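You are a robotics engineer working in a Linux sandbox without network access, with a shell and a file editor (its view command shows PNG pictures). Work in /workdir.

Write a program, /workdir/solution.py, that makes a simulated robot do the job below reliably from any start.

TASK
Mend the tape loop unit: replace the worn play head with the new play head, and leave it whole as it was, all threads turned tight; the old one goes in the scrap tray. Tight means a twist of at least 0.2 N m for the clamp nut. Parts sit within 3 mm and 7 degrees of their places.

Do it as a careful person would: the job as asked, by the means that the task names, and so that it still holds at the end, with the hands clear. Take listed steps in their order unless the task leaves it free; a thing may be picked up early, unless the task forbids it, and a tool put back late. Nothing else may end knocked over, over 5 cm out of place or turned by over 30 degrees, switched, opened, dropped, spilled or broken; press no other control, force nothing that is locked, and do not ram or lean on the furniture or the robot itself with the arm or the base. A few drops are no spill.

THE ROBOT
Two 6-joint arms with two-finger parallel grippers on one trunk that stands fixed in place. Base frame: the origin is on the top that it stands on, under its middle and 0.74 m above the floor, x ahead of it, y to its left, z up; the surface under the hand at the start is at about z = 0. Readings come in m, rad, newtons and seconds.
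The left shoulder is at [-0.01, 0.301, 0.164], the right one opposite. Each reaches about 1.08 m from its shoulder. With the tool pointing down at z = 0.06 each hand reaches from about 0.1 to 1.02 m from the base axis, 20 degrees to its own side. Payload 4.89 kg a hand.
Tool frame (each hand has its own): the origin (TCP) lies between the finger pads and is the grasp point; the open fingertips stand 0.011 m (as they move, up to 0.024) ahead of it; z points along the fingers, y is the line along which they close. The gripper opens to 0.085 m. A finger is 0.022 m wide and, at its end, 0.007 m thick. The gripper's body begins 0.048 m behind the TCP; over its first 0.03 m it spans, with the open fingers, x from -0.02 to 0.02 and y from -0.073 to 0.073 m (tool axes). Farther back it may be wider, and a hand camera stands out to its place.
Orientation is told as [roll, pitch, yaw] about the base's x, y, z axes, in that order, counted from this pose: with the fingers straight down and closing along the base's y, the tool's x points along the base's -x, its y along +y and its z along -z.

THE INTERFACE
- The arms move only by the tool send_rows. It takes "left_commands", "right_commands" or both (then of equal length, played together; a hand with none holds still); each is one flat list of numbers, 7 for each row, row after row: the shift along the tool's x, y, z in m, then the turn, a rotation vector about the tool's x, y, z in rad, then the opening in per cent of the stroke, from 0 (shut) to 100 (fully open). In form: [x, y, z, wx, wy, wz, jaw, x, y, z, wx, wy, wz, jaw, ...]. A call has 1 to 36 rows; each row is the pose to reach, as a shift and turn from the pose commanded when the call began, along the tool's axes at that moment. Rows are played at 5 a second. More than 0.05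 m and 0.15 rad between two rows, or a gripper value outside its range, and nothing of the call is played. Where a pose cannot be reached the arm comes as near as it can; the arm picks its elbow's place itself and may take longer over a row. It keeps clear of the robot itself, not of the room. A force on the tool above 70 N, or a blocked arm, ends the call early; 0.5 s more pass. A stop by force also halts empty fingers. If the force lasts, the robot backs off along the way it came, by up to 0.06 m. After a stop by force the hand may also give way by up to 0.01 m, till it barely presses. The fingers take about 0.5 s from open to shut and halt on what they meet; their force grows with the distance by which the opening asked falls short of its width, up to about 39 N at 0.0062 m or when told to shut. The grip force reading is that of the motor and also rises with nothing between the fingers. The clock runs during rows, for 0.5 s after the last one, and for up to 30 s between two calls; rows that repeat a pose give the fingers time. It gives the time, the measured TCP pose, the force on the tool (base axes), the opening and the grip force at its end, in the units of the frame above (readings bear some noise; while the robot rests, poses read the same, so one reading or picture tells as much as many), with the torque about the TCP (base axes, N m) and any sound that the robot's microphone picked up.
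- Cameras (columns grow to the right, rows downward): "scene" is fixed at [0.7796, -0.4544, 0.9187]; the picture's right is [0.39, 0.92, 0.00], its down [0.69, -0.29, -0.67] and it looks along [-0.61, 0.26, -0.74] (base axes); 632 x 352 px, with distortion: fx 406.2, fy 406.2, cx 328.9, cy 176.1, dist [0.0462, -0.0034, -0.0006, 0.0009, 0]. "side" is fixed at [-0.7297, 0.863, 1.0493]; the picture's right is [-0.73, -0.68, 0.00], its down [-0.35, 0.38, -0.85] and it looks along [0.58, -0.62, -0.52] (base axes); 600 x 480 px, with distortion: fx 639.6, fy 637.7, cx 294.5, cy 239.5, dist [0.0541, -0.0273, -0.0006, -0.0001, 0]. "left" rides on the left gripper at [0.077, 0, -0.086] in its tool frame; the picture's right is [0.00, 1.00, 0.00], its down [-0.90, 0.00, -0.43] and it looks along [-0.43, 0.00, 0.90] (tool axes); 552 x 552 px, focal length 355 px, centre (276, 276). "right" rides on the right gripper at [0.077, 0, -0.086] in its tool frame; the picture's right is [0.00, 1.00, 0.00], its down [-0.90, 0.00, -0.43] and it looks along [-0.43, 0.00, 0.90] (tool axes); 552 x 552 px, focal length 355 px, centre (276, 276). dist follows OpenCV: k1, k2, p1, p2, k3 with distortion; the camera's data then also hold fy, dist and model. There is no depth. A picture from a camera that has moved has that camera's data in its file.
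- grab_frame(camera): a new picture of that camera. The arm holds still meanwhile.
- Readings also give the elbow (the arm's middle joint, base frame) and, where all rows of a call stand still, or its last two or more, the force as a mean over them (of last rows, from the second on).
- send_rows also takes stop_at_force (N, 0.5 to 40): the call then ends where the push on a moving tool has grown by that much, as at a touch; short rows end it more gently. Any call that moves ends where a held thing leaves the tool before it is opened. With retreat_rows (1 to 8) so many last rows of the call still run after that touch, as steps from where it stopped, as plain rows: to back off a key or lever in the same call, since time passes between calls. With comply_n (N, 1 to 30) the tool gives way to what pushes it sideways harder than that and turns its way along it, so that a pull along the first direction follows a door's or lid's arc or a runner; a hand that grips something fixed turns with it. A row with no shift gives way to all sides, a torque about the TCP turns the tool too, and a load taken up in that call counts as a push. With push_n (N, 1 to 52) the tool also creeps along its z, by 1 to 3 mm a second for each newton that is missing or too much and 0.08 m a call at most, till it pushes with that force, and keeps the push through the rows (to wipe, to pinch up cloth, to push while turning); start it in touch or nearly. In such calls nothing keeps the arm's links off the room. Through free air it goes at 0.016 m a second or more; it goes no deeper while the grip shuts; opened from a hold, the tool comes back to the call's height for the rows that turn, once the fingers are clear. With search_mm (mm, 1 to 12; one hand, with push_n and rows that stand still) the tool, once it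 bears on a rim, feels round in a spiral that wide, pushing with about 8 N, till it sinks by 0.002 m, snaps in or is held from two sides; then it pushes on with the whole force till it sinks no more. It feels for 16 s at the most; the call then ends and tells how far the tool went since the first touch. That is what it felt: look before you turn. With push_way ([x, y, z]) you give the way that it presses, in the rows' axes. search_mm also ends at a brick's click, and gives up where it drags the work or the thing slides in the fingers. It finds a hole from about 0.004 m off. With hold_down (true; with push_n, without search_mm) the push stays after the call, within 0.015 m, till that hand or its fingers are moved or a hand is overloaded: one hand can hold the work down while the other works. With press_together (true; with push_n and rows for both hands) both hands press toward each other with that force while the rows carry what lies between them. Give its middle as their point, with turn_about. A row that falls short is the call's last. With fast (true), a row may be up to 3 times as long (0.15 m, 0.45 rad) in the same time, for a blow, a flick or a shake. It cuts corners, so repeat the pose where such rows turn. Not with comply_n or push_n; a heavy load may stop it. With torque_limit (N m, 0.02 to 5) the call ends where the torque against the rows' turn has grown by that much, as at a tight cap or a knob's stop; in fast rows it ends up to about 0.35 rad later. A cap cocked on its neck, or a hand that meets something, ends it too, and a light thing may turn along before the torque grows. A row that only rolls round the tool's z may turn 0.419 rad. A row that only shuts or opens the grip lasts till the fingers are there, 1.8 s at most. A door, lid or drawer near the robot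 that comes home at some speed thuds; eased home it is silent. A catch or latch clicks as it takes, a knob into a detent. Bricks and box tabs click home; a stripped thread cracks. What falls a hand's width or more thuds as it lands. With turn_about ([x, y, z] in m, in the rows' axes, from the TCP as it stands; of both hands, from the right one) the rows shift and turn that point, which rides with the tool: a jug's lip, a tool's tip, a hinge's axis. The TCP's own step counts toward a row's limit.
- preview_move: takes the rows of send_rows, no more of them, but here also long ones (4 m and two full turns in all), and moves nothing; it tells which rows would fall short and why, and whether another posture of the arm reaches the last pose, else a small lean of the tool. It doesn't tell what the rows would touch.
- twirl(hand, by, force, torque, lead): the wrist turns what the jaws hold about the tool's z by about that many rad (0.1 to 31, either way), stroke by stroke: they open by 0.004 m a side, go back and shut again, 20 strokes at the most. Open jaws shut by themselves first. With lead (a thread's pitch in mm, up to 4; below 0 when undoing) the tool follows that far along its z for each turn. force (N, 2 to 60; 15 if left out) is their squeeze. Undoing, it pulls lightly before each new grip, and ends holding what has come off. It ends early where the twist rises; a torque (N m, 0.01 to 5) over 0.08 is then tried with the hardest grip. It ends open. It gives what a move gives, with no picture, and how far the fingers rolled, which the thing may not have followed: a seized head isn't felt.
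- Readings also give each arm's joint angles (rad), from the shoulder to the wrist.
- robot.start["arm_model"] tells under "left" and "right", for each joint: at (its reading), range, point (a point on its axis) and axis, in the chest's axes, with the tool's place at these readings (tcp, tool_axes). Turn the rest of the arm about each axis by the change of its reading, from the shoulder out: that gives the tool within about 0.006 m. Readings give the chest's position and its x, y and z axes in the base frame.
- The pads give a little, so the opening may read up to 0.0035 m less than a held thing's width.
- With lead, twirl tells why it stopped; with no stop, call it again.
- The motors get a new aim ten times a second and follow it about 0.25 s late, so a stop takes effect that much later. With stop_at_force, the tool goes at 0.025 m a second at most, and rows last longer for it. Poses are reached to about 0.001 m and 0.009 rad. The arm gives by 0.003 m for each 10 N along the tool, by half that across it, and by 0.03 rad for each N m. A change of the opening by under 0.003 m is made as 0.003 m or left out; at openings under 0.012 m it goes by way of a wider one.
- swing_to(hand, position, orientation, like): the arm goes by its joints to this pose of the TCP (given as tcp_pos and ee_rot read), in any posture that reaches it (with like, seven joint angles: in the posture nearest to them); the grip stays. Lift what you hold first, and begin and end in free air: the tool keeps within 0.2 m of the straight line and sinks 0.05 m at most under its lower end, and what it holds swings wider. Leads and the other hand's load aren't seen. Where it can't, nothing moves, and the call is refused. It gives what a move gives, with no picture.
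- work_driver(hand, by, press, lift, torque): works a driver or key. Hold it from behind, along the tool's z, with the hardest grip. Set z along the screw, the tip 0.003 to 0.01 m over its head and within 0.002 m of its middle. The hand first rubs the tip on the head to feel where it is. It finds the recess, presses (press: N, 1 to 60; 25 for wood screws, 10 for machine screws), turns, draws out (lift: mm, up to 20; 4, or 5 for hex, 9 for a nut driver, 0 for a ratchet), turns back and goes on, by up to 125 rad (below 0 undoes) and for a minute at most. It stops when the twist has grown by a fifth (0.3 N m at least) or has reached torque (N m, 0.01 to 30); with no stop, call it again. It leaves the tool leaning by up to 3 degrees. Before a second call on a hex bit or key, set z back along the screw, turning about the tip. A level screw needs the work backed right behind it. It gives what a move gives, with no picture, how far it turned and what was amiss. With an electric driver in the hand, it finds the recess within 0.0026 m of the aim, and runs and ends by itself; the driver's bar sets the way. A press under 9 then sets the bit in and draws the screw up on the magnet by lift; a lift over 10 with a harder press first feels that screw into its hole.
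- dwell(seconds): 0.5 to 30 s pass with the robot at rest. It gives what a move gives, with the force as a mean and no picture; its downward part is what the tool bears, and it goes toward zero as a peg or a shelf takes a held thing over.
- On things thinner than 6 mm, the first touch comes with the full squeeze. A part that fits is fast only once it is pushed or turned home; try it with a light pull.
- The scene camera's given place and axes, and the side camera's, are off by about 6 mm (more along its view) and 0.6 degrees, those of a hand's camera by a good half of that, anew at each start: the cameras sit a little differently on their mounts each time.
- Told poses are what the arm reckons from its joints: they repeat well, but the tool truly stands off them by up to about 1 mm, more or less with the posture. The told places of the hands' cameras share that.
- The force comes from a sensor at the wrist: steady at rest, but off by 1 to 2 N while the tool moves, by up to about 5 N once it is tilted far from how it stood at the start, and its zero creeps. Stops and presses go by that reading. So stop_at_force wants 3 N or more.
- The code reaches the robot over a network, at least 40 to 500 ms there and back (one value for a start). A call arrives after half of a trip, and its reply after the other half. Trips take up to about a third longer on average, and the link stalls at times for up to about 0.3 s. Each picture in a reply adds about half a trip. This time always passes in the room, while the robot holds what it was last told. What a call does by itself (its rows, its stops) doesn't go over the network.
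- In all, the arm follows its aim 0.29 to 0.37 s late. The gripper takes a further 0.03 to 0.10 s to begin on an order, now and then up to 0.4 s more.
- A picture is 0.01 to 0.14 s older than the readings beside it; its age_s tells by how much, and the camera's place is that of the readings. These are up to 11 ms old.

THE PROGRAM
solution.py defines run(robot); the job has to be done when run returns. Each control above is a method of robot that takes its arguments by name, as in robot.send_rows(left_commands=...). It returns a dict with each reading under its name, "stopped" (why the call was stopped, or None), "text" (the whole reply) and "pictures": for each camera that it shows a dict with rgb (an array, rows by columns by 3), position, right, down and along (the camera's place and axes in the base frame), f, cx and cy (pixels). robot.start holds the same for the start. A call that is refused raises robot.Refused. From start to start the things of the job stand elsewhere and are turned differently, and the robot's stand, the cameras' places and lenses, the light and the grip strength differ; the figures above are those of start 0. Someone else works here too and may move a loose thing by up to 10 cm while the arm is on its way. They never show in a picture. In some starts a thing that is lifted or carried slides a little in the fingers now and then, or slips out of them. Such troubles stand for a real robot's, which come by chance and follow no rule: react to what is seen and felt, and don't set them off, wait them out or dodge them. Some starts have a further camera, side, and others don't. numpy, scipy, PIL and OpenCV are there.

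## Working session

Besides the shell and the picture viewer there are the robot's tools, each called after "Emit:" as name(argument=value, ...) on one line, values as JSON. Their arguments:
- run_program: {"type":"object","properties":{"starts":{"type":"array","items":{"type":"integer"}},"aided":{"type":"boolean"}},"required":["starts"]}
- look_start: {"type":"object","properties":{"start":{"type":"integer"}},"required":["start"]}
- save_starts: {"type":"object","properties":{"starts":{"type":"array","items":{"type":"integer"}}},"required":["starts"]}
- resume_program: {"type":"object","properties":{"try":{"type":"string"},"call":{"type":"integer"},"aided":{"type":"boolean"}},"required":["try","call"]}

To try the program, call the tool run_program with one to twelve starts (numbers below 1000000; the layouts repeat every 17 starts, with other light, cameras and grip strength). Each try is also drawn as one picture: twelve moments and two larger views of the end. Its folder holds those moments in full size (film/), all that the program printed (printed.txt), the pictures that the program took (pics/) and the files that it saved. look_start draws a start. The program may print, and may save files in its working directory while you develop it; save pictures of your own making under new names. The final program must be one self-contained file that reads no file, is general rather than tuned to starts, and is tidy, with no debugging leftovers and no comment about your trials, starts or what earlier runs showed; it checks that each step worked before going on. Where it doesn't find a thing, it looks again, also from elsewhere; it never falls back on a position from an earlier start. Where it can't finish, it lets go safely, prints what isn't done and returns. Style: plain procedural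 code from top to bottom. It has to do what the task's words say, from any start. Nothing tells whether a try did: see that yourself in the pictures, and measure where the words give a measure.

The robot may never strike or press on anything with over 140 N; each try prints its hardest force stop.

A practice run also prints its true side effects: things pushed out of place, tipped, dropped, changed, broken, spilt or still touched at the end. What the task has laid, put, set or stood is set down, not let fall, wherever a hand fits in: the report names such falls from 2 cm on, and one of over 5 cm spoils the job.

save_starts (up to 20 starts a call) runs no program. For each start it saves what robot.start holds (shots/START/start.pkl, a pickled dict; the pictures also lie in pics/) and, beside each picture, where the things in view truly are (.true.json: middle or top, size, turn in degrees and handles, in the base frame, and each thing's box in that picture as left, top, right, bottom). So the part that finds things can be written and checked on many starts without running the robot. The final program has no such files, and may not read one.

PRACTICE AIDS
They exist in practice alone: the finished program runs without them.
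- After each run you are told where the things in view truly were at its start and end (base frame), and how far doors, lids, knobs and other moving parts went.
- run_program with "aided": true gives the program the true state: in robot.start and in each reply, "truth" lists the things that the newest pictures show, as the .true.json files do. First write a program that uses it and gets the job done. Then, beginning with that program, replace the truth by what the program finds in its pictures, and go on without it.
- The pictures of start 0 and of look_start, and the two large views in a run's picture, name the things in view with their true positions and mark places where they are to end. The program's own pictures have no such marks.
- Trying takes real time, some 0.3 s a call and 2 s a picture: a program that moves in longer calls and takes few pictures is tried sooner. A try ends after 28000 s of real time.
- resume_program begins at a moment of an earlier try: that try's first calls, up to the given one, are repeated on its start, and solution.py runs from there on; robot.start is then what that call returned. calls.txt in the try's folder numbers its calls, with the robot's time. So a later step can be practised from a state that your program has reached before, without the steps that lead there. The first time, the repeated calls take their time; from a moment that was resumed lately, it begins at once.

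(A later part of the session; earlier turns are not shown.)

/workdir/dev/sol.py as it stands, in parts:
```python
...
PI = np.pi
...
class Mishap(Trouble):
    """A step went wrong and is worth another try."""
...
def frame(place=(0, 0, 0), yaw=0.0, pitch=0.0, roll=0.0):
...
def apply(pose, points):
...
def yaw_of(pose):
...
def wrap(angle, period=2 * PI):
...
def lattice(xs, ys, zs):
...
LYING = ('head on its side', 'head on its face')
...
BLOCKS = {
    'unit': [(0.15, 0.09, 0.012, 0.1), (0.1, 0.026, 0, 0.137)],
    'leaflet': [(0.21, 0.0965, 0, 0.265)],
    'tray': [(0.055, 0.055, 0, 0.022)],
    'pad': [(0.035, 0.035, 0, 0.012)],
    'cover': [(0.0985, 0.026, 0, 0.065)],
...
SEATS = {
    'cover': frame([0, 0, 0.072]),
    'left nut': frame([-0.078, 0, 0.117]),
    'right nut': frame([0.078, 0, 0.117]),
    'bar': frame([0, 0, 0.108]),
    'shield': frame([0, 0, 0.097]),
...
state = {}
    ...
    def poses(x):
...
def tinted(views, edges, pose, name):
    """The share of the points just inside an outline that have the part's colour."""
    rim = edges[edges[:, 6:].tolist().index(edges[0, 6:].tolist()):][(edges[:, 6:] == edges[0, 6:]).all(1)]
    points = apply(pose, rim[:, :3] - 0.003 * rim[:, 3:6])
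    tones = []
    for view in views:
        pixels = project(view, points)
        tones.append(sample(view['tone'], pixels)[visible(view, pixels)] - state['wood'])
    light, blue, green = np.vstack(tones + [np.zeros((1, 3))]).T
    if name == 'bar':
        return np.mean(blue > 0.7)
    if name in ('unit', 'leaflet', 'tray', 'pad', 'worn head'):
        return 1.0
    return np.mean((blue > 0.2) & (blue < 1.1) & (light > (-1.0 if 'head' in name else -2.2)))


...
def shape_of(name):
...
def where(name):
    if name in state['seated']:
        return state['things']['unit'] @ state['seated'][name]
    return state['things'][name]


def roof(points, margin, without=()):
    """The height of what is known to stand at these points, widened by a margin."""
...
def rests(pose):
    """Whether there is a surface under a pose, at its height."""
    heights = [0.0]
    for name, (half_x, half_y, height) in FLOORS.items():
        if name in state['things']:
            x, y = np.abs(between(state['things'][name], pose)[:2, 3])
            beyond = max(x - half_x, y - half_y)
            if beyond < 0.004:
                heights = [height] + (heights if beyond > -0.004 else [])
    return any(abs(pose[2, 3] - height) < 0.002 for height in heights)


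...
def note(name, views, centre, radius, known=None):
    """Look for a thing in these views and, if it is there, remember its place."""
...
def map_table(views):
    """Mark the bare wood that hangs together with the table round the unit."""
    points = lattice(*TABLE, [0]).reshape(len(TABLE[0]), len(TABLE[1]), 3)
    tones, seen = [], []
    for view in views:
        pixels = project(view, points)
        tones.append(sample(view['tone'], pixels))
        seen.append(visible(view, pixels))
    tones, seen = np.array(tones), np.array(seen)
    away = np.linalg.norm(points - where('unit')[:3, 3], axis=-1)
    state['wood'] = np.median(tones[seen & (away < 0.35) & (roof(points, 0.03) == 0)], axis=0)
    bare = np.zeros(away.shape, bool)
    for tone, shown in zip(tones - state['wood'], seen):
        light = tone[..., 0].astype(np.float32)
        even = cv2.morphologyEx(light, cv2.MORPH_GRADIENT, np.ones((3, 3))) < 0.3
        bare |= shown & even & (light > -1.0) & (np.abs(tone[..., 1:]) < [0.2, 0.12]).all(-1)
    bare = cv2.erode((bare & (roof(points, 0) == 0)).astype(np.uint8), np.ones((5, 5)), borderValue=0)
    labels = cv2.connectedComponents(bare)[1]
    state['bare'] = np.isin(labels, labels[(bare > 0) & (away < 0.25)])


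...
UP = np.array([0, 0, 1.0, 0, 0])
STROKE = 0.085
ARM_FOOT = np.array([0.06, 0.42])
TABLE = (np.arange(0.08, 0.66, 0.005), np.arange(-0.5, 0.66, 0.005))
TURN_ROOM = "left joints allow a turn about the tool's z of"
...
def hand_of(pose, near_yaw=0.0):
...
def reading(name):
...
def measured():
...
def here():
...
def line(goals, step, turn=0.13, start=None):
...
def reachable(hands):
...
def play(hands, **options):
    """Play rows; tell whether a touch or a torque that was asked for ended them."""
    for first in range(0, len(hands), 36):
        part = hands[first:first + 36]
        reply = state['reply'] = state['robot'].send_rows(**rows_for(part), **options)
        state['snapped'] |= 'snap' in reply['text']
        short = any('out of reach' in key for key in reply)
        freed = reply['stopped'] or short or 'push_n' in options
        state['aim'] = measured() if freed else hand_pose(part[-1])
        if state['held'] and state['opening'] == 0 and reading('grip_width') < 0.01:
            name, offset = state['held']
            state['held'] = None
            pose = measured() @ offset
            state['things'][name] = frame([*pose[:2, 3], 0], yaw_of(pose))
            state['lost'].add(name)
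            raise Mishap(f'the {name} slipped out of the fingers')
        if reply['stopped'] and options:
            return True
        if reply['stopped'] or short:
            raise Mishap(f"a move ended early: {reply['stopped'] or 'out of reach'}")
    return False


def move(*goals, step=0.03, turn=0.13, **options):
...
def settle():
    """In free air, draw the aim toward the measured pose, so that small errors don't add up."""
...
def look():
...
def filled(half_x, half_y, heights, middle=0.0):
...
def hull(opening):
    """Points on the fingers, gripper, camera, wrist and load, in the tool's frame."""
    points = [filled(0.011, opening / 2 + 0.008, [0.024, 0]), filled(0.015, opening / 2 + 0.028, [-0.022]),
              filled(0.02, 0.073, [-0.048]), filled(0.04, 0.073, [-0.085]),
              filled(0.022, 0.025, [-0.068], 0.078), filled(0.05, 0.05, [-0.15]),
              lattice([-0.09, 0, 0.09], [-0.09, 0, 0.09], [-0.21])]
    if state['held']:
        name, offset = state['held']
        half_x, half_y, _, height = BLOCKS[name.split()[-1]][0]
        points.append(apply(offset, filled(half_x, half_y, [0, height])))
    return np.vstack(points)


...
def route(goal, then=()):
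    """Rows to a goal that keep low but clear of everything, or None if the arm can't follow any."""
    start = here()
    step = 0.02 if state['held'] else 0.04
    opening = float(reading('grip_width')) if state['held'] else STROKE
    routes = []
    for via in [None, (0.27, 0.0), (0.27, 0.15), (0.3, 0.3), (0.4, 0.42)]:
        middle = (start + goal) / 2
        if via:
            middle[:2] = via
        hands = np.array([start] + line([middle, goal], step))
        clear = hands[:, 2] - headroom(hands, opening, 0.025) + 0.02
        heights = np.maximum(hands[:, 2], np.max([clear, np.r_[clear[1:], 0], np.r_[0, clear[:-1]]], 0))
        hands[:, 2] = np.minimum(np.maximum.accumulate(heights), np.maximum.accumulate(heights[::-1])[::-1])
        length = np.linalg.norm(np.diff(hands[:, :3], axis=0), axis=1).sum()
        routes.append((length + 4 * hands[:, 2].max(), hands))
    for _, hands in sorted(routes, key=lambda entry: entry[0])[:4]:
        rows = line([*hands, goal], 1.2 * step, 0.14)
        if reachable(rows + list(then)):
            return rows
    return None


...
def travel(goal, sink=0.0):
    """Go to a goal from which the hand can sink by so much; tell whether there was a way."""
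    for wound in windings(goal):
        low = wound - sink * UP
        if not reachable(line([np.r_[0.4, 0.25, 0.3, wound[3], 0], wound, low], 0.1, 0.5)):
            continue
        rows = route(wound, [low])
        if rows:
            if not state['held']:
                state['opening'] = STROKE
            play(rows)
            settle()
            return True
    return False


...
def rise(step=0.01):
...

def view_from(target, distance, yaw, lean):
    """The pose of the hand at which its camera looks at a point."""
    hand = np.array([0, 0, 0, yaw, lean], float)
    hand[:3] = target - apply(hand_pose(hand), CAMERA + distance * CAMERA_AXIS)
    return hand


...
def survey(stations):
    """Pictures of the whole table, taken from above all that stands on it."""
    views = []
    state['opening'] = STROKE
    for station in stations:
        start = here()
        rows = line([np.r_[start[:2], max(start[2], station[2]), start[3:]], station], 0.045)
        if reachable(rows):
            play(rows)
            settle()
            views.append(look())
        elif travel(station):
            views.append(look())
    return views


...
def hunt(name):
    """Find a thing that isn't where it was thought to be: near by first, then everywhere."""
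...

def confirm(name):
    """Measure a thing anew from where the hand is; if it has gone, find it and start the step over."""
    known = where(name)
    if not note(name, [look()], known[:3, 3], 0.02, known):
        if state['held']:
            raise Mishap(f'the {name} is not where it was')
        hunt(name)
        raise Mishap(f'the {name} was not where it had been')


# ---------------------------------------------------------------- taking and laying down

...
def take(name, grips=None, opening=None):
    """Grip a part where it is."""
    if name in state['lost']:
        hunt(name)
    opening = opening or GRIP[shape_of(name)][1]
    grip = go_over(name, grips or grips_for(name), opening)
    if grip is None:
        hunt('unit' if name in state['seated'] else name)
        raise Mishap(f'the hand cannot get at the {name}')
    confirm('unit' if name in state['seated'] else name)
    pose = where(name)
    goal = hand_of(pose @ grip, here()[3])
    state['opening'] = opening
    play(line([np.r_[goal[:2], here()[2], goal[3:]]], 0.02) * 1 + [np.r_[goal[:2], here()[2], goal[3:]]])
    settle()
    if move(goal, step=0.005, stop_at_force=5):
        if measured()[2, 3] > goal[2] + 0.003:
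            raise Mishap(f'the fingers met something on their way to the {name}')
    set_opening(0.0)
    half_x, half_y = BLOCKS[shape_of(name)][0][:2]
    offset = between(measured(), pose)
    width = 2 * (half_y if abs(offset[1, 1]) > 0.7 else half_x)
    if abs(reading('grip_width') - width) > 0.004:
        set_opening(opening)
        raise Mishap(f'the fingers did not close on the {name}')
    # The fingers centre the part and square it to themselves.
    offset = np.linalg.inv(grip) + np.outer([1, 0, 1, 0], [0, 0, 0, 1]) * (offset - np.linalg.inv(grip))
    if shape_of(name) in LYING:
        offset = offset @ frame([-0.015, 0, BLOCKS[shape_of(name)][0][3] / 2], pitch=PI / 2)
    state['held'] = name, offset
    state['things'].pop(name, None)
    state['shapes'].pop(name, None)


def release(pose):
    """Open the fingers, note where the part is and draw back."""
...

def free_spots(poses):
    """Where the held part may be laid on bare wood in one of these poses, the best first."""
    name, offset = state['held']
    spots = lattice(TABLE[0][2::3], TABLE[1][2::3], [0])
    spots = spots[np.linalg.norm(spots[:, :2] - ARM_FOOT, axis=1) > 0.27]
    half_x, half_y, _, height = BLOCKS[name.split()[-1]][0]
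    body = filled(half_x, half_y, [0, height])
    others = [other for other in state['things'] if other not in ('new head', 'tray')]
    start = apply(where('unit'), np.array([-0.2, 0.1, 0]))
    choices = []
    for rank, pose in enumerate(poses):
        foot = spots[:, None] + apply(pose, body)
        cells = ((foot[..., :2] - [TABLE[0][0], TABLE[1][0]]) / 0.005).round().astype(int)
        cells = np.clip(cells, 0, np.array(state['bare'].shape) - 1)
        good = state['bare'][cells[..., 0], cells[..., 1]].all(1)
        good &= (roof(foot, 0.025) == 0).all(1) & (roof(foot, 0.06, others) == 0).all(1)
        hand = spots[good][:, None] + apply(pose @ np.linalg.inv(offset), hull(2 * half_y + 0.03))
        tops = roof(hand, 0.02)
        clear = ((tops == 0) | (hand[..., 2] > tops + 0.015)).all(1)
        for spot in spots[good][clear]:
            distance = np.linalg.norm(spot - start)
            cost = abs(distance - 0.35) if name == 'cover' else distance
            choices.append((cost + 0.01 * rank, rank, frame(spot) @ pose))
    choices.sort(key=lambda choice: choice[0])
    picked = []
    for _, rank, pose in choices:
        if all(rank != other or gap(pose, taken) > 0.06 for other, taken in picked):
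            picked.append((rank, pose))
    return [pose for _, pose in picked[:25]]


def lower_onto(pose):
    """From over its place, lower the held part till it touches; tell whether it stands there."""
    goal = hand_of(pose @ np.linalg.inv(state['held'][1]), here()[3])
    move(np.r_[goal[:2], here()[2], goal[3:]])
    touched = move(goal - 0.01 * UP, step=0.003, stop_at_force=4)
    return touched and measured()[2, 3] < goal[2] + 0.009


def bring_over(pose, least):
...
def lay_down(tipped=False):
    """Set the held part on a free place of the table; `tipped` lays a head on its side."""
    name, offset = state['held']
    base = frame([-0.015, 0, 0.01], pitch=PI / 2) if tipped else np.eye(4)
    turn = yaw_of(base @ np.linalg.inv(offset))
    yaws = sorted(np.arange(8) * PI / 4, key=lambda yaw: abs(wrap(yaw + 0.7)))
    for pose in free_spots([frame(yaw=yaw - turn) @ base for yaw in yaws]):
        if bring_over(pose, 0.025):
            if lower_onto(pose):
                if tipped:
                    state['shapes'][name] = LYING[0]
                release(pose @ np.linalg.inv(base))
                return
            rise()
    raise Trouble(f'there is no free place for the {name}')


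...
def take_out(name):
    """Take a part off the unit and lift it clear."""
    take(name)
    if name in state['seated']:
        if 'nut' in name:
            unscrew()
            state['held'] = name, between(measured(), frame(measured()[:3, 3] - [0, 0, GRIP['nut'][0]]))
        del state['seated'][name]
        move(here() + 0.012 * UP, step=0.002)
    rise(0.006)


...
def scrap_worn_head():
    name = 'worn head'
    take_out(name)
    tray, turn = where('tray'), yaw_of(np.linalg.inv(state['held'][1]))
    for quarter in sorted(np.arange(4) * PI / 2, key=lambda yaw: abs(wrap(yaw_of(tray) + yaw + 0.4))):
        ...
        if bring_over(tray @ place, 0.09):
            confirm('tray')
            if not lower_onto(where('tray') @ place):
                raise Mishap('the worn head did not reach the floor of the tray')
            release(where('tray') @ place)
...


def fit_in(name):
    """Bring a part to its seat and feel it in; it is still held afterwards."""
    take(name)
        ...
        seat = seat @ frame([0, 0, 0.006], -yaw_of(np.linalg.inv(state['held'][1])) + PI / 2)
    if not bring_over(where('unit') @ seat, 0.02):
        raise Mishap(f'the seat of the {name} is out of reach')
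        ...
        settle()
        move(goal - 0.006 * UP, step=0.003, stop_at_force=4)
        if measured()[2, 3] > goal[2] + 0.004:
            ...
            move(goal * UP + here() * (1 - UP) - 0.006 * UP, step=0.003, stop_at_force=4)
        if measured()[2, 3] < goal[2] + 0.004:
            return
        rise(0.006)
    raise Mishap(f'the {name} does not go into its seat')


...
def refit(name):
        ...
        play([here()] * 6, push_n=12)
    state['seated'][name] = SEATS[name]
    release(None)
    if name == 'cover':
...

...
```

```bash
                        L('   !!MOVED',k,o['centre'],o.get('yaw'),o.get('tilt'),'->',t['centre'],t.get('yaw'),t.get('tilt')); _D['truth'][k]=t
            if name=='grab_frame':
                _D['pic']+=1; p=dict(rep['pictures'][kw['camera']]); img=p.pop('rgb')
                cv2.imwrite('v%03d.png'%_D['pic'],img[:,:,::-1])
                _pk.dump(dict(pic=p,truth=rep.get('truth',[]),width=float(reading('grip_width')),tcp=measured(),state={k:v for k,v in state.items() if k not in('robot','reply')}),open('v%03d.pkl'%_D['pic'],'wb'))
                L(_D['n'],who,'PIC',_D['pic']); return rep
            sd=state.get('side','left'); n=len(kw.get(sd+'_commands',[]))//7
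            opt={k:v for k,v in kw.items() if 'commands' not in k}
            ex=[l for l in rep['text'].split('\n') if not l.startswith(('left_','right_','time','chest','left joints','right joints','head pan','truth'))]
            ih=''
            if state.get('held'):
                nm,off=state['held']; ro,pi,ya=rep['left_ee_rot']; T=frame(rep['left_tcp_pos'],ya,pi,ro)@DOWN
                c=apply(T@off,np.array([0,0,BLOCKS[nm.split()[-1]][0][3]/2])); t=_true(nm,c)
                if t: ih='IH %s y%.0f t%s'%(_r((np.array(t['centre'])-c)@T[:3,:3],d=0),np.degrees(wrap(np.radians(t['yaw'])-yaw_of(T@off),PI/2)) if 'nut' not in nm else 0,t['tilt'])
            L(_D['n'],'t%.0f'%rep['time'],who,n,opt or '',_r(rep[sd+'_tcp_pos']),_r(rep[sd+'_ee_rot'][1:],1,2),'F',rep[sd+'_force'],'T',rep[sd+'_ft_torque'][2],'w',_r(rep[sd+'_grip_width']),ih,' '.join(ex)[:200])
            return rep
        return call
_find=find
def find(name,views,centre,radius,known=None):
    t0=_time.process_time(); q,shape,pose=_find(name,views,centre,radius,known)
    c=apply(pose,np.array([0,.012 if name=='unit' else 0,0])); t=_true(name,c)
    L('   FIND',name,'r',radius,'q %.2f'%q,shape,_r(pose[:3,3]),'%.1f'%np.degrees(yaw_of(pose)),('ERR %s %.1f tilt %s'%(_r(c[:2]-t['centre'][:2]),np.degrees(wrap(yaw_of(pose)-np.radians(t['yaw']),PI/2)),t['tilt'])) if t else '','%.1fs'%(_time.process_time()-t0))
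    return q,shape,pose
_retry=retry
def retry(step,*a,**k):
    L('==== STEP',step.__name__,*a,'t',state['reply']['time']); return _retry(step,*a,**k)
_print=print
def print(*a,**k):
    if 'file' not in k: _print('#### ',*a,file=_log)
    _print(*a,**k)
_run=run
def run(robot):
    try: _run(_Proxy(robot))
    except Exception: L(_tb.format_exc()); raise
    L('==== END t',state['reply']['time'],'mount',_r(to_twist(state['mount'])))
E
cat dev/p1.py dev/p2.py > dev/sol.py; cat > dev/mk.sh <<'E'
#!/bin/sh
cd /workdir; cat dev/sol.py dev/hook.py $@ > solution.py; python3 -m py_compile solution.py
E
chmod +x dev/mk.sh; dev/mk.sh
cat > dev/t6.py <<'E'
from tu import *
import sol as M
from sol import *
mounts=pickle.load(open('/workdir/tmp/mounts.pkl','rb'))
ims=[]
for s in range(16):
    state.update(mount=mounts[s],wood=np.zeros(3),held=None,things={},shapes={},lost=set(),seated={})
    sv=[load(M,f'{rundir(s)}/{n}.pkl') for n in ('oc','ob','oa','od')]
    cl=[load(M,f) for f in sorted(glob.glob(f'{rundir(s)}/hd?.pkl'))][:2]
    t0=time.time()
    ok=[note(n,sv,WORKPLACE,.5) for n in ('unit','leaflet','tray','pad')]
    map_table(sv)
    a=find('new head',sv,where('pad')[:3,3],.15); b=find('new head',cl,a[2][:3,3],.12); note('new head',cl,a[2][:3,3],.12)
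    t=sv[1]['truth']['new play head']
    print(s,ok,'%.2f %s | %.2f %s'%(*a[:2],*b[:2]),(b[2][:2,3]-t['centre'][:2])*1000,'%.1fs'%(time.time()-t0),end=' ')
    yaws=sorted(np.arange(8)*PI/4,key=lambda y:abs(wrap(y+.7)))
    for n in ('new head','cover','left nut','right nut','bar','shield'):
        state['things'].pop(n,None); state['shapes'].pop(n,None)
        off=np.linalg.inv(hand_pose([0,0,GRIP[n.split()[-1]][0],0,0])) if n!='new head' else np.linalg.inv(hand_pose([0,0,.012,0,-.7])@frame([0,0,-.024]))
        state['held']=n,off
        sp=free_spots([frame(yaw=y) for y in yaws]); print(len(sp),end=' ')
        if sp: state['things'][n]=sp[0]
    print('%.1fs'%(time.time()-t0))
    P=lattice(*TABLE,[0]).reshape(len(TABLE[0]),len(TABLE[1]),3); r=roof(P,0)
    im=np.dstack([state['bare']*90,(r>0)*(120+r*500),r*0+30]).astype(np.uint8)[::-1,::-1]
    ims.append(cv2.resize(im,None,fx=1.7,fy=1.7,interpolation=cv2.INTER_NEAREST))
sheet(ims,4)
E
cd dev; python3 t6.py
```

```text
0 [True, True, True, True] 0.83 head on its face | 0.84 head on its face [2.2  1.33] 8.0s 25 24 25 25 8 6 8.8s
1 [True, True, True, True] 0.72 head on its side | 0.63 head on its face [-2.87 -0.39] 7.8s 25 25 25 25 6 6 8.7s
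2 [True, True, True, True] 0.76 head | 0.98 head [-0.02  0.38] 7.4s 25 25 25 25 25 25 8.5s
3 [True, True, True, True] 0.87 head on its side | 0.78 head on its side [ 2.62 -0.68] 7.7s 25 25 25 25 10 0 8.8s
4 [True, True, True, True] 0.93 head | 0.94 head [ 0.43 -0.16] 7.6s 25 25 25 25 6 0 8.4s
5 [True, True, True, True] 0.96 head | 0.94 head [0.75 0.6 ] 6.8s 25 25 25 25 12 20 7.7s
6 [True, True, True, True] 0.81 head | 0.92 head [ 0.77 -2.43] 7.7s 25 25 25 25 6 15 8.5s
7 [True, True, True, True] 0.89 head on its face | 0.69 head on its face [1.   3.19] 7.4s 25 25 25 25 16 16 8.4s
8 [True, True, True, True] 0.97 head | 0.98 head [-0.08 -0.07] 7.6s 25 25 25 25 14 13 8.6s
9 [True, True, True, True] 0.71 head | 0.98 head [-1.45  0.84] 7.4s 25 25 25 25 24 21 8.4s
10 [True, True, True, True] 0.98 head on its face | 0.65 head on its side [ 1.3  -2.14] 7.4s 25 25 25 25 18 9 8.4s
11 [True, True, True, True] 0.89 head on its face | 0.98 head on its face [-0.  -1.6] 7.1s 25 25 25 25 25 25 8.0s
12 [True, True, True, True] 0.94 head | 0.98 head [1.24 1.22] 6.4s 25 25 25 25 25 25 7.4s
13 [True, True, True, True] 0.90 head | 0.98 head [-0.68  0.02] 7.6s 25 16 25 25 8 6 8.4s
14 [True, True, True, True] 0.81 head | 0.92 head [-1.08 -0.3 ] 7.2s 25 25 25 25 24 25 8.1s
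15 [True, True, True, True] 0.98 head on its side | 0.69 head on its side [ 0.14 -2.32] 7.3s 25 25 25 25 22 16 8.3s
```

View /workdir/tmp/m.png

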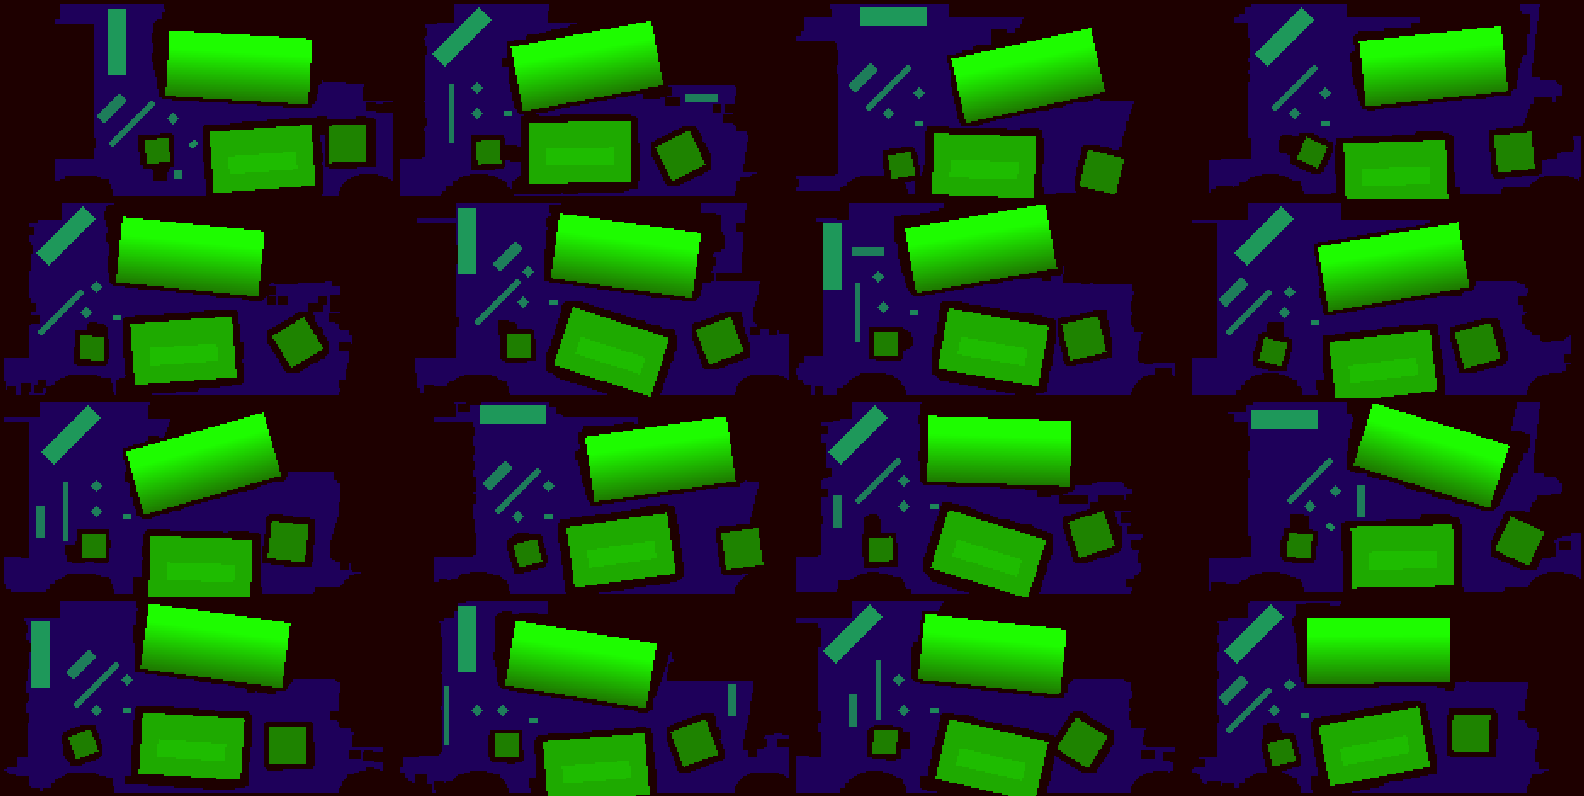

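```bash
cd /workdir; python3 - <<'E'
s=open('dev/sol.py').read()
def rep(a,b,n=1):
    global s
    assert s.count(a)>=1,a
    s=s.replace(a,b)
rep("""    rim = edges[edges[:, 6:].tolist().index(edges[0, 6:].tolist()):][(edges[:, 6:] == edges[0, 6:]).all(1)]""","""    rim = edges[(edges[:, 6:] == edges[0, 6:]).all(1)]""")
rep("(light > -1.0) & (np.abs(tone","(light > -0.7) & (np.abs(tone")
rep("np.ones((3, 3))) < 0.3","np.ones((3, 3))) < 0.25")
rep("np.arange(0.08, 0.66, 0.005)","np.arange(0.08, 0.7, 0.005)")
rep("""        low = wound - sink * UP
        if not reachable(line([np.r_[0.4, 0.25, 0.3, wound[3], 0], wound, low], 0.1, 0.5)):
            continue
        rows = route(wound, [low])
""","""        rows = route(wound, [wound - sink * UP])
""")
rep("key=lambda entry: entry[0])[:4]","key=lambda entry: entry[0])[:3]")
rep("""    views = []
    state['opening'] = STROKE
    for station in stations:""","""    views = []
    if not state['held']:
        state['opening'] = STROKE
    for station in stations:""")
rep("""    if name in state['things']:
        last = state['things'][name][:3, 3]
        for distance, radius, turns in ((0.25, 0.13, (0, 0.7)), (0.36, 0.22, (-0.6, 0.3))):""","""    if name in state['things']:
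        last = state['things'][name][:3, 3]
        for distance, radius, turns in ((0.25, 0.13, (0, 0.7)), (0.36, 0.22, (-0.6, 0.3)))[name == 'unit':]:""")
rep(s[s.index("def confirm(name):"):s.index("# ---------------------------------------------------------------- taking")],'''def confirm(name):
    """Measure a thing anew from where the hand is. If it has gone, find it and answer False."""
    known = where(name)
    if note(name, [look()], known[:3, 3], 0.02, known):
        return True
    hunt(name)
    return False


''')
rep("""    confirm('unit' if name in state['seated'] else name)
    pose = where(name)""","""    if not confirm('unit' if name in state['seated'] else name):
        raise Mishap(f'the {name} was not where it had been')
    pose = where(name)""")
rep("""    play(line([np.r_[goal[:2], here()[2], goal[3:]]], 0.02) * 1 + [np.r_[goal[:2], here()[2], goal[3:]]])
    settle()
""","""    line_up(goal)
""")
rep("""def view_from(""",'''def line_up(goal):
    over = np.r_[goal[:2], here()[2], goal[3:]]
    move(over, over, step=0.015)
    settle()


def view_from(''')
rep("""    if abs(reading('grip_width') - width) > 0.004:""","""    if abs(reading('grip_width') - width) > (0.006 if shape_of(name) in LYING else 0.003):""")
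rep("""        offset = offset @ frame([-0.015, 0, BLOCKS[shape_of(name)][0][3] / 2], pitch=PI / 2)""","""        offset = offset @ frame([-0.015, 0, 0.01], pitch=PI / 2)""")
rep(s[s.index("def free_spots(poses):"):s.index("def lower_onto")],'''def free_spots(poses):
    """Where the held part may be laid on bare wood in one of these poses, the best first."""
    name, offset = state['held']
    spots = lattice(TABLE[0][::2], TABLE[1][::2], [0])[state['bare'][::2, ::2].ravel()]
    spots = spots[np.linalg.norm(spots[:, :2] - ARM_FOOT, axis=1) > 0.26]
    half_x, half_y, _, height = BLOCKS[name.split()[-1]][0]
    body = filled(half_x, half_y, [0, height])
    others = [other for other in state['things'] if other not in ('new head', 'tray')]
    start = apply(where('unit'), np.array([-0.2, 0.1, 0]))
    choices = []
    for rank, pose in enumerate(poses):
        foot = spots[:, None] + apply(pose, body)
        cells = ((foot[..., :2] - [TABLE[0][0], TABLE[1][0]]) / 0.005).round().astype(int)
        cells = np.clip(cells, 0, np.array(state['bare'].shape) - 1)
        good = state['bare'][cells[..., 0], cells[..., 1]].all(1)
        good &= (roof(foot, 0.018) == 0).all(1) & (roof(foot, 0.025 + height, others) == 0).all(1)
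        if 'head' in name:
            good &= (roof(foot, 0.09) < 0.04).all(1)
        hand = spots[good][:, None] + apply(pose @ np.linalg.inv(offset), hull(2 * half_y + 0.018))
        tops = roof(hand, 0.012)
        clear = ((tops == 0) | (hand[..., 2] > tops + 0.012)).all(1)
        for spot in spots[good][clear]:
            distance = np.linalg.norm(spot - start)
            cost = abs(distance - 0.4) + 0.2 * abs(spot[1] - 0.4) if name == 'cover' else distance
            choices.append((cost + 0.005 * rank, rank, spot))
    picked = []
    for _, rank, spot in sorted(choices, key=lambda choice: choice[0]):
        if len(picked) < 25 and all(rank != other or np.linalg.norm(spot - taken) > 0.06 for other, taken in picked):
            picked.append((rank, spot))
    return [frame(spot) @ poses[rank] for rank, spot in picked]


''')
rep("""    move(np.r_[goal[:2], here()[2], goal[3:]])
    touched""","""    line_up(goal)
    touched""")
rep("""    yaws = sorted(np.arange(8) * PI / 4, key=lambda yaw: abs(wrap(yaw + 0.7)))
    for pose in free""","""    yaws = np.array([0, -2, 2, 4, -1, 1, -3, 3]) * PI / 4
    for pose in free""")
rep("""            if state['held']:
                rise()
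                lay_down()
            return step(*arguments)""","""            empty_hand()
            return step(*arguments)""")
rep("""def retry(step""",'''def empty_hand():
    if state['held'] and state['held'][0] in state['seated']:
        release(None)
    elif state['held']:
        rise()
        lay_down()


def retry(step''')
rep("""            pose = measured() @ offset
            state['things'][name] = frame([*pose[:2, 3], 0], yaw_of(pose))
            state['lost'].add(name)
""","""            if name not in state['seated']:
                pose = measured() @ offset
                state['things'][name] = frame([*pose[:2, 3], 0], yaw_of(pose))
                state['lost'].add(name)
""")
rep("""        del state['seated'][name]
        move(here() + 0.012 * UP, step=0.002)
""","""        move(here() + 0.012 * UP, step=0.002)
        del state['seated'][name]
""")
rep("""            confirm('tray')
""","""            if not confirm('tray'):
                raise Mishap('the tray was not where it had been')
""")
rep(s[s.index("    if not bring_over(where('unit') @ seat, 0.02):"):s.index("        move(goal - 0.006 * UP, step=0.003")],"""    for _ in range(4):
        if not bring_over(where('unit') @ seat, 0.02):
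            raise Mishap(f'the seat of the {name} is out of reach')
        if not confirm('unit'):
            continue
        goal = hand_of(where('unit') @ seat @ np.linalg.inv(state['held'][1]), here()[3])
        line_up(goal)
""")
rep("""        if measured()[2, 3] < goal[2] + 0.004:
            return
""","""        if measured()[2, 3] < goal[2] + 0.004:
            state['seated'][name] = SEATS[name]
            return
""")
rep("""    fit_in(name)
    if 'nut' in name:""","""    if name in state['seated']:
        take(name)
    else:
        fit_in(name)
    if 'nut' in name:""")
rep("""    state['seated'][name] = SEATS[name]
    release(None)""","""    release(None)""")
rep("""        if state['held']:
            rise()
            lay_down()
    except Trouble:""","""        empty_hand()
    except Trouble:""")
open('dev/sol.py','w').write(s)
E
dev/mk.sh; cd dev; sed -i 's/yaws=sorted(np.arange(8)\*PI\/4,key=lambda y:abs(wrap(y+.7)))/yaws=np.array([0,-2,2,4,-1,1,-3,3])*PI\/4/' t6.py; python3 t6.py | cut -d']' -f3
```

```text
 7.5s 25 25 25 25 22 25 8.2s
 7.7s 25 24 25 25 25 25 8.5s
 7.2s 25 25 25 25 25 25 8.2s
 7.4s 25 25 25 25 25 25 8.4s
 7.5s 25 20 25 25 18 14 8.1s
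 7.3s 25 25 25 25 25 25 8.2s
 7.0s 25 20 25 25 25 25 7.8s
 7.5s 25 25 25 25 25 25 8.6s
 7.2s 25 25 25 25 25 25 8.3s
 7.6s 25 25 25 25 25 25 8.4s
 7.3s 25 25 25 25 25 25 8.2s
 7.5s 25 25 25 25 25 25 8.5s
 7.1s 25 25 25 25 25 25 8.2s
 6.9s 25 10 25 25 20 25 7.6s
 6.6s 25 25 25 25 25 25 7.6s
 6.8s 25 20 25 25 25 25 7.6s
```

View /workdir/tmp/m.png

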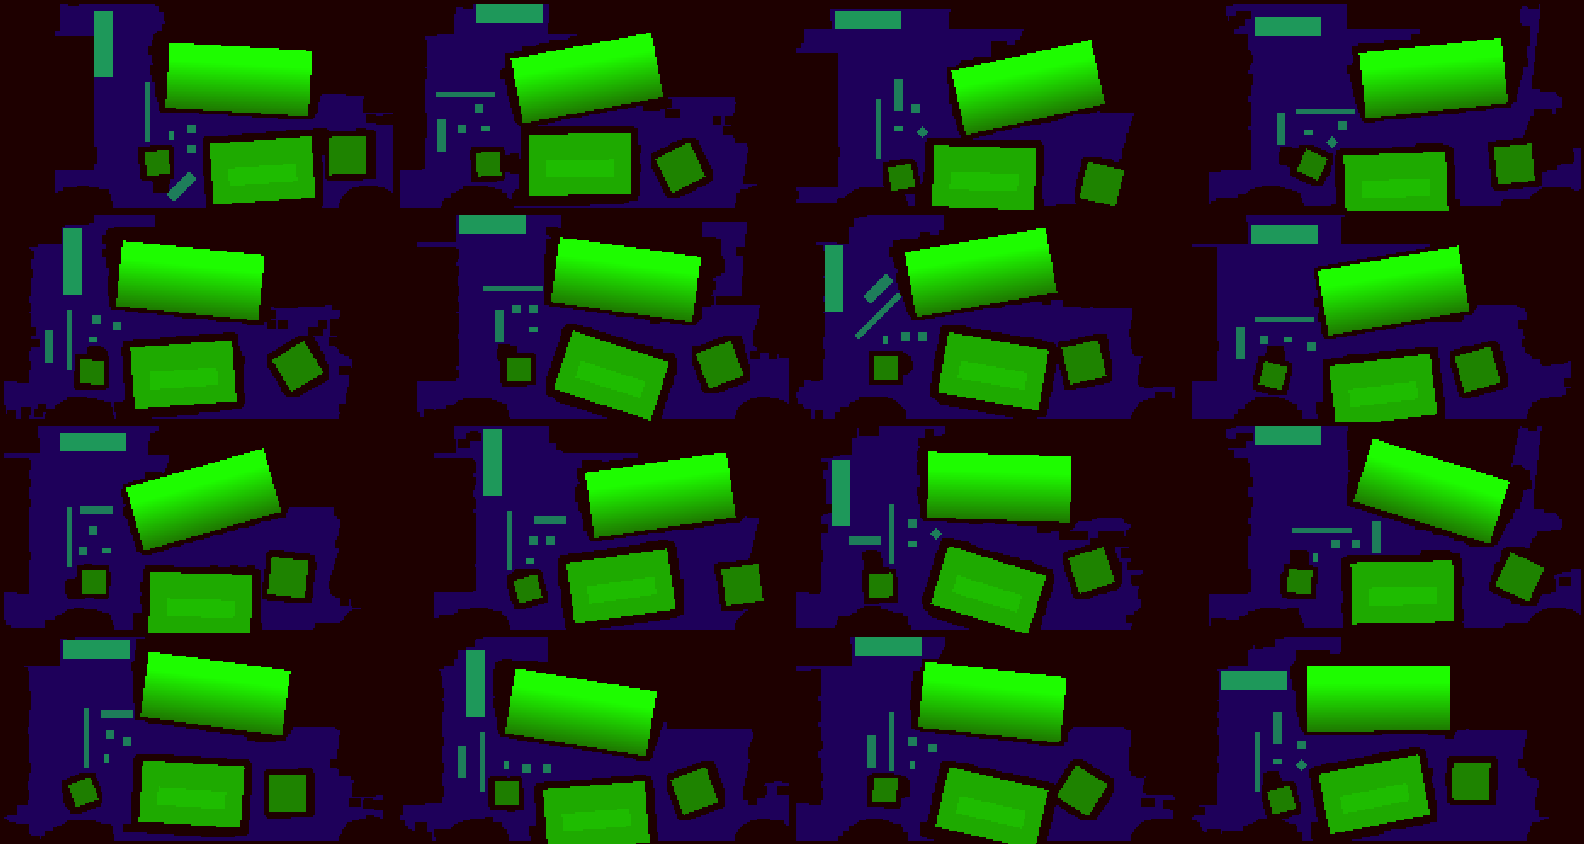

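Emit:
run_program(starts=[0,2,4,7], aided=true)

```text
start 0: the program ran to its end; ended at 190 s after 138 calls; force stops 0; side effects: none; picture: runs/014_start0/film.png
truly, at the start (base frame, m): tape loop unit middle [0.196, -0.108, 0.066], turned -86.0 degrees; new play head middle [0.16, 0.183, 0.011], turned -86.0 degrees; head cover middle [0.184, -0.109, 0.105], turned -86.0 degrees; echo scrap top [0.24, -0.363, 0.004], turned -89.0 degrees; echo leaflet middle [0.463, -0.039, 0.133], turned -94.0 degrees; red kids t-shirt middle [0.452, -0.618, 0.044], its own corners (two of the hem, then the upper outer ends) [[0.446, -0.558, 0.01], [0.46, -0.619, 0.006], [0.349, -0.661, 0.005], [0.534, -0.571, 0.005]], the middle of its top edge [0.422, -0.663, 0.009], 16% lying open; merch bin middle [0.44, -0.613, 0.043], turned -90.0 degrees
truly, at the end (base frame, m): tape loop unit middle [0.196, -0.108, 0.066], turned -86.0 degrees; new play head middle [0.299, 0.16, 0.011], turned 0.0 degrees; head cover middle [0.184, -0.109, 0.105], turned -86.0 degrees; echo scrap top [0.24, -0.363, 0.004], turned -89.0 degrees; purple mini lead middle [0.395, 0.407, 0.011]; red mini lead middle [0.395, 0.439, 0.011]; purple mini plug middle [0.242, 0.407, 0.014], turned 90.0 degrees; green mini lead middle [0.395, 0.471, 0.011]; left lead board middle [0.395, 0.455, 0.004], turned -90.0 degrees; red mini plug middle [0.242, 0.439, 0.014], turned 90.0 degrees; green mini plug middle [0.242, 0.471, 0.014], turned 90.0 degrees; orange mini lead middle [0.395, 0.503, 0.011]
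Stopped, as the new head cannot be stood up. Not done: stand the new head up; take off the cover; take off the left nut; take off the right nut; take off the bar; take off the shield; put the worn head in the scrap tray; fit the new head; fit the shield; fit the bar; fit the right nut; fit the left nut; fit the cover.

start 2: the program ran to its end; ended at 37 s after 28 calls; force stops 0; side effects: none; picture: runs/014_start2/film.png
truly, at the start (base frame, m): tape loop unit middle [0.177, 0.099, 0.066], turned -92.0 degrees; new play head middle [0.196, 0.325, 0.027], turned -113.0 degrees; head cover middle [0.165, 0.099, 0.105], turned -92.0 degrees; echo scrap top [0.158, -0.247, 0.004], turned -104.0 degrees; echo leaflet middle [0.44, -0.031, 0.133], turned -77.0 degrees; purple mini plug middle [0.499, 0.557, 0.014], turned -90.0 degrees; red mini plug middle [0.499, 0.589, 0.014], turned -90.0 degrees; green mini plug middle [0.499, 0.621, 0.014], turned -90.0 degrees; orange mini plug middle [0.499, 0.653, 0.014], turned -90.0 degrees; purple mini lead middle [0.345, 0.557, 0.011]; red mini lead middle [0.345, 0.589, 0.011]; green mini lead middle [0.345, 0.621, 0.011]; left lead board middle [0.345, 0.605, 0.004], turned -90.0 degrees; orange mini lead middle [0.345, 0.653, 0.011]
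truly, at the end (base frame, m): tape loop unit middle [0.177, 0.099, 0.066], turned -92.0 degrees; new play head middle [0.196, 0.325, 0.027], turned -113.0 degrees; head cover middle [0.165, 0.099, 0.105], turned -92.0 degrees; echo scrap top [0.158, -0.247, 0.004], turned -104.0 degrees
Stopped, as the leaflet is nowhere to be seen. Not done: find the things; stand the new head up; take off the cover; take off the left nut; take off the right nut; take off the bar; take off the shield; put the worn head in the scrap tray; fit the new head; fit the shield; fit the bar; fit the right nut; fit the left nut; fit the cover.

start 4: the program ran to its end; ended at 810 s after 395 calls; force stops 0; side effects: none; picture: runs/014_start4/film.png
truly, at the start (base frame, m): tape loop unit middle [0.218, 0.125, 0.066], turned -86.0 degrees; new play head middle [0.273, 0.374, 0.015], turned -28.0 degrees; head cover middle [0.206, 0.124, 0.105], turned -86.0 degrees; echo scrap top [0.242, -0.211, 0.004], turned -59.0 degrees; echo leaflet middle [0.492, 0.104, 0.133], turned -96.0 degrees; purple mini lead middle [0.395, 0.607, 0.011]; red mini lead middle [0.395, 0.639, 0.011]; purple mini plug middle [0.549, 0.607, 0.014], turned -90.0 degrees; left lead board middle [0.395, 0.655, 0.004], turned -90.0 degrees; green mini lead middle [0.395, 0.671, 0.011]; red mini plug middle [0.549, 0.639, 0.014], turned -90.0 degrees; green mini plug middle [0.549, 0.671, 0.014], turned -90.0 degrees; orange mini lead middle [0.395, 0.703, 0.011]; orange mini plug middle [0.549, 0.703, 0.014], turned -90.0 degrees; orange mini plug middle [0.242, 0.703, 0.014], turned 90.0 degrees; spare head pad middle [0.225, 0.393, 0.006], turned -93.0 degrees
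truly, at the end (base frame, m): tape loop unit middle [0.218, 0.125, 0.066], turned -86.0 degrees; new play head middle [0.208, 0.092, 0.092], turned -86.0 degrees; head shield middle [0.207, 0.127, 0.103], turned -85.0 degrees; clamp bar middle [0.206, 0.125, 0.113], turned -86.0 degrees; clamp nut middle [0.361, 0.32, 0.007], turned -67.0 degrees; clamp nut middle [0.391, 0.37, 0.007], turned -106.0 degrees; head cover middle [0.56, 0.47, 0.033], turned -90.0 degrees; worn play head middle [0.242, -0.209, 0.019], turned -149.0 degrees; echo scrap top [0.242, -0.211, 0.004], turned -59.0 degrees; echo leaflet middle [0.492, 0.104, 0.133], turned -96.0 degrees; spare head pad middle [0.225, 0.393, 0.006], turned -93.0 degrees
Trying again, as the shield does not go into its seat.
Trying again, as the shield does not go into its seat.
Trying again, as the right nut was not where it had been.
Trying again, as the right nut was not where it had been.
Trying again, as the right nut was not where it had been.
Trying again, as the right nut was not where it had been.
Trying again, as the right nut was not where it had been.
Trying again, as the right nut was not where it had been.
Stopped, as the right nut was not where it had been, time after time. Not done: fit the right nut; fit the left nut; fit the cover.

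start 7: the program ran to its end; ended at 714 s after 489 calls; force stops 0; side effects: none; picture: runs/014_start7/film.png
truly, at the start (base frame, m): tape loop unit middle [0.172, 0.089, 0.066], turned -83.0 degrees; new play head middle [0.273, 0.403, 0.009], turned 65.0 degrees; head cover middle [0.16, 0.088, 0.105], turned -83.0 degrees; echo scrap top [0.233, -0.19, 0.004], turned -75.0 degrees; echo leaflet middle [0.464, 0.057, 0.133], turned -80.0 degrees
truly, at the end (base frame, m): tape loop unit middle [0.172, 0.09, 0.066], turned -83.0 degrees; erase head middle [0.156, 0.124, 0.091], turned -83.0 degrees; record head middle [0.161, 0.088, 0.091], turned -83.0 degrees; new play head middle [0.164, 0.052, 0.091], turned -82.0 degrees; head shield middle [0.16, 0.089, 0.103], turned -83.0 degrees; clamp bar middle [0.161, 0.089, 0.113], turned -83.0 degrees; clamp nut middle [0.301, 0.3, 0.007], turned -114.0 degrees; clamp nut middle [0.285, 0.372, 0.007], turned -97.0 degrees; head cover middle [0.62, 0.39, 0.033], turned -90.0 degrees; worn play head middle [0.231, -0.189, 0.019], turned -74.0 degrees; echo scrap top [0.233, -0.19, 0.004], turned -75.0 degrees; spare head pad middle [0.215, 0.413, 0.006], turned -105.0 degrees; echo leaflet middle [0.464, 0.057, 0.133], turned -80.0 degrees
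Trying again, as the fingers met something on their way to the worn head.
Trying again, as the fingers met something on their way to the worn head.
Trying again, as the fingers met something on their way to the worn head.
Trying again, as the shield does not go into its seat.
Trying again, as the right nut was not where it had been.
Trying again, as the hand cannot get at the right nut.
Trying again, as the hand cannot get at the right nut.
Trying again, as the hand cannot get at the right nut.
Trying again, as the hand cannot get at the right nut.
Trying again, as the hand cannot get at the right nut.
Stopped, as the hand cannot get at the right nut, time after time. Not done: fit the right nut; fit the left nut; fit the cover.
```

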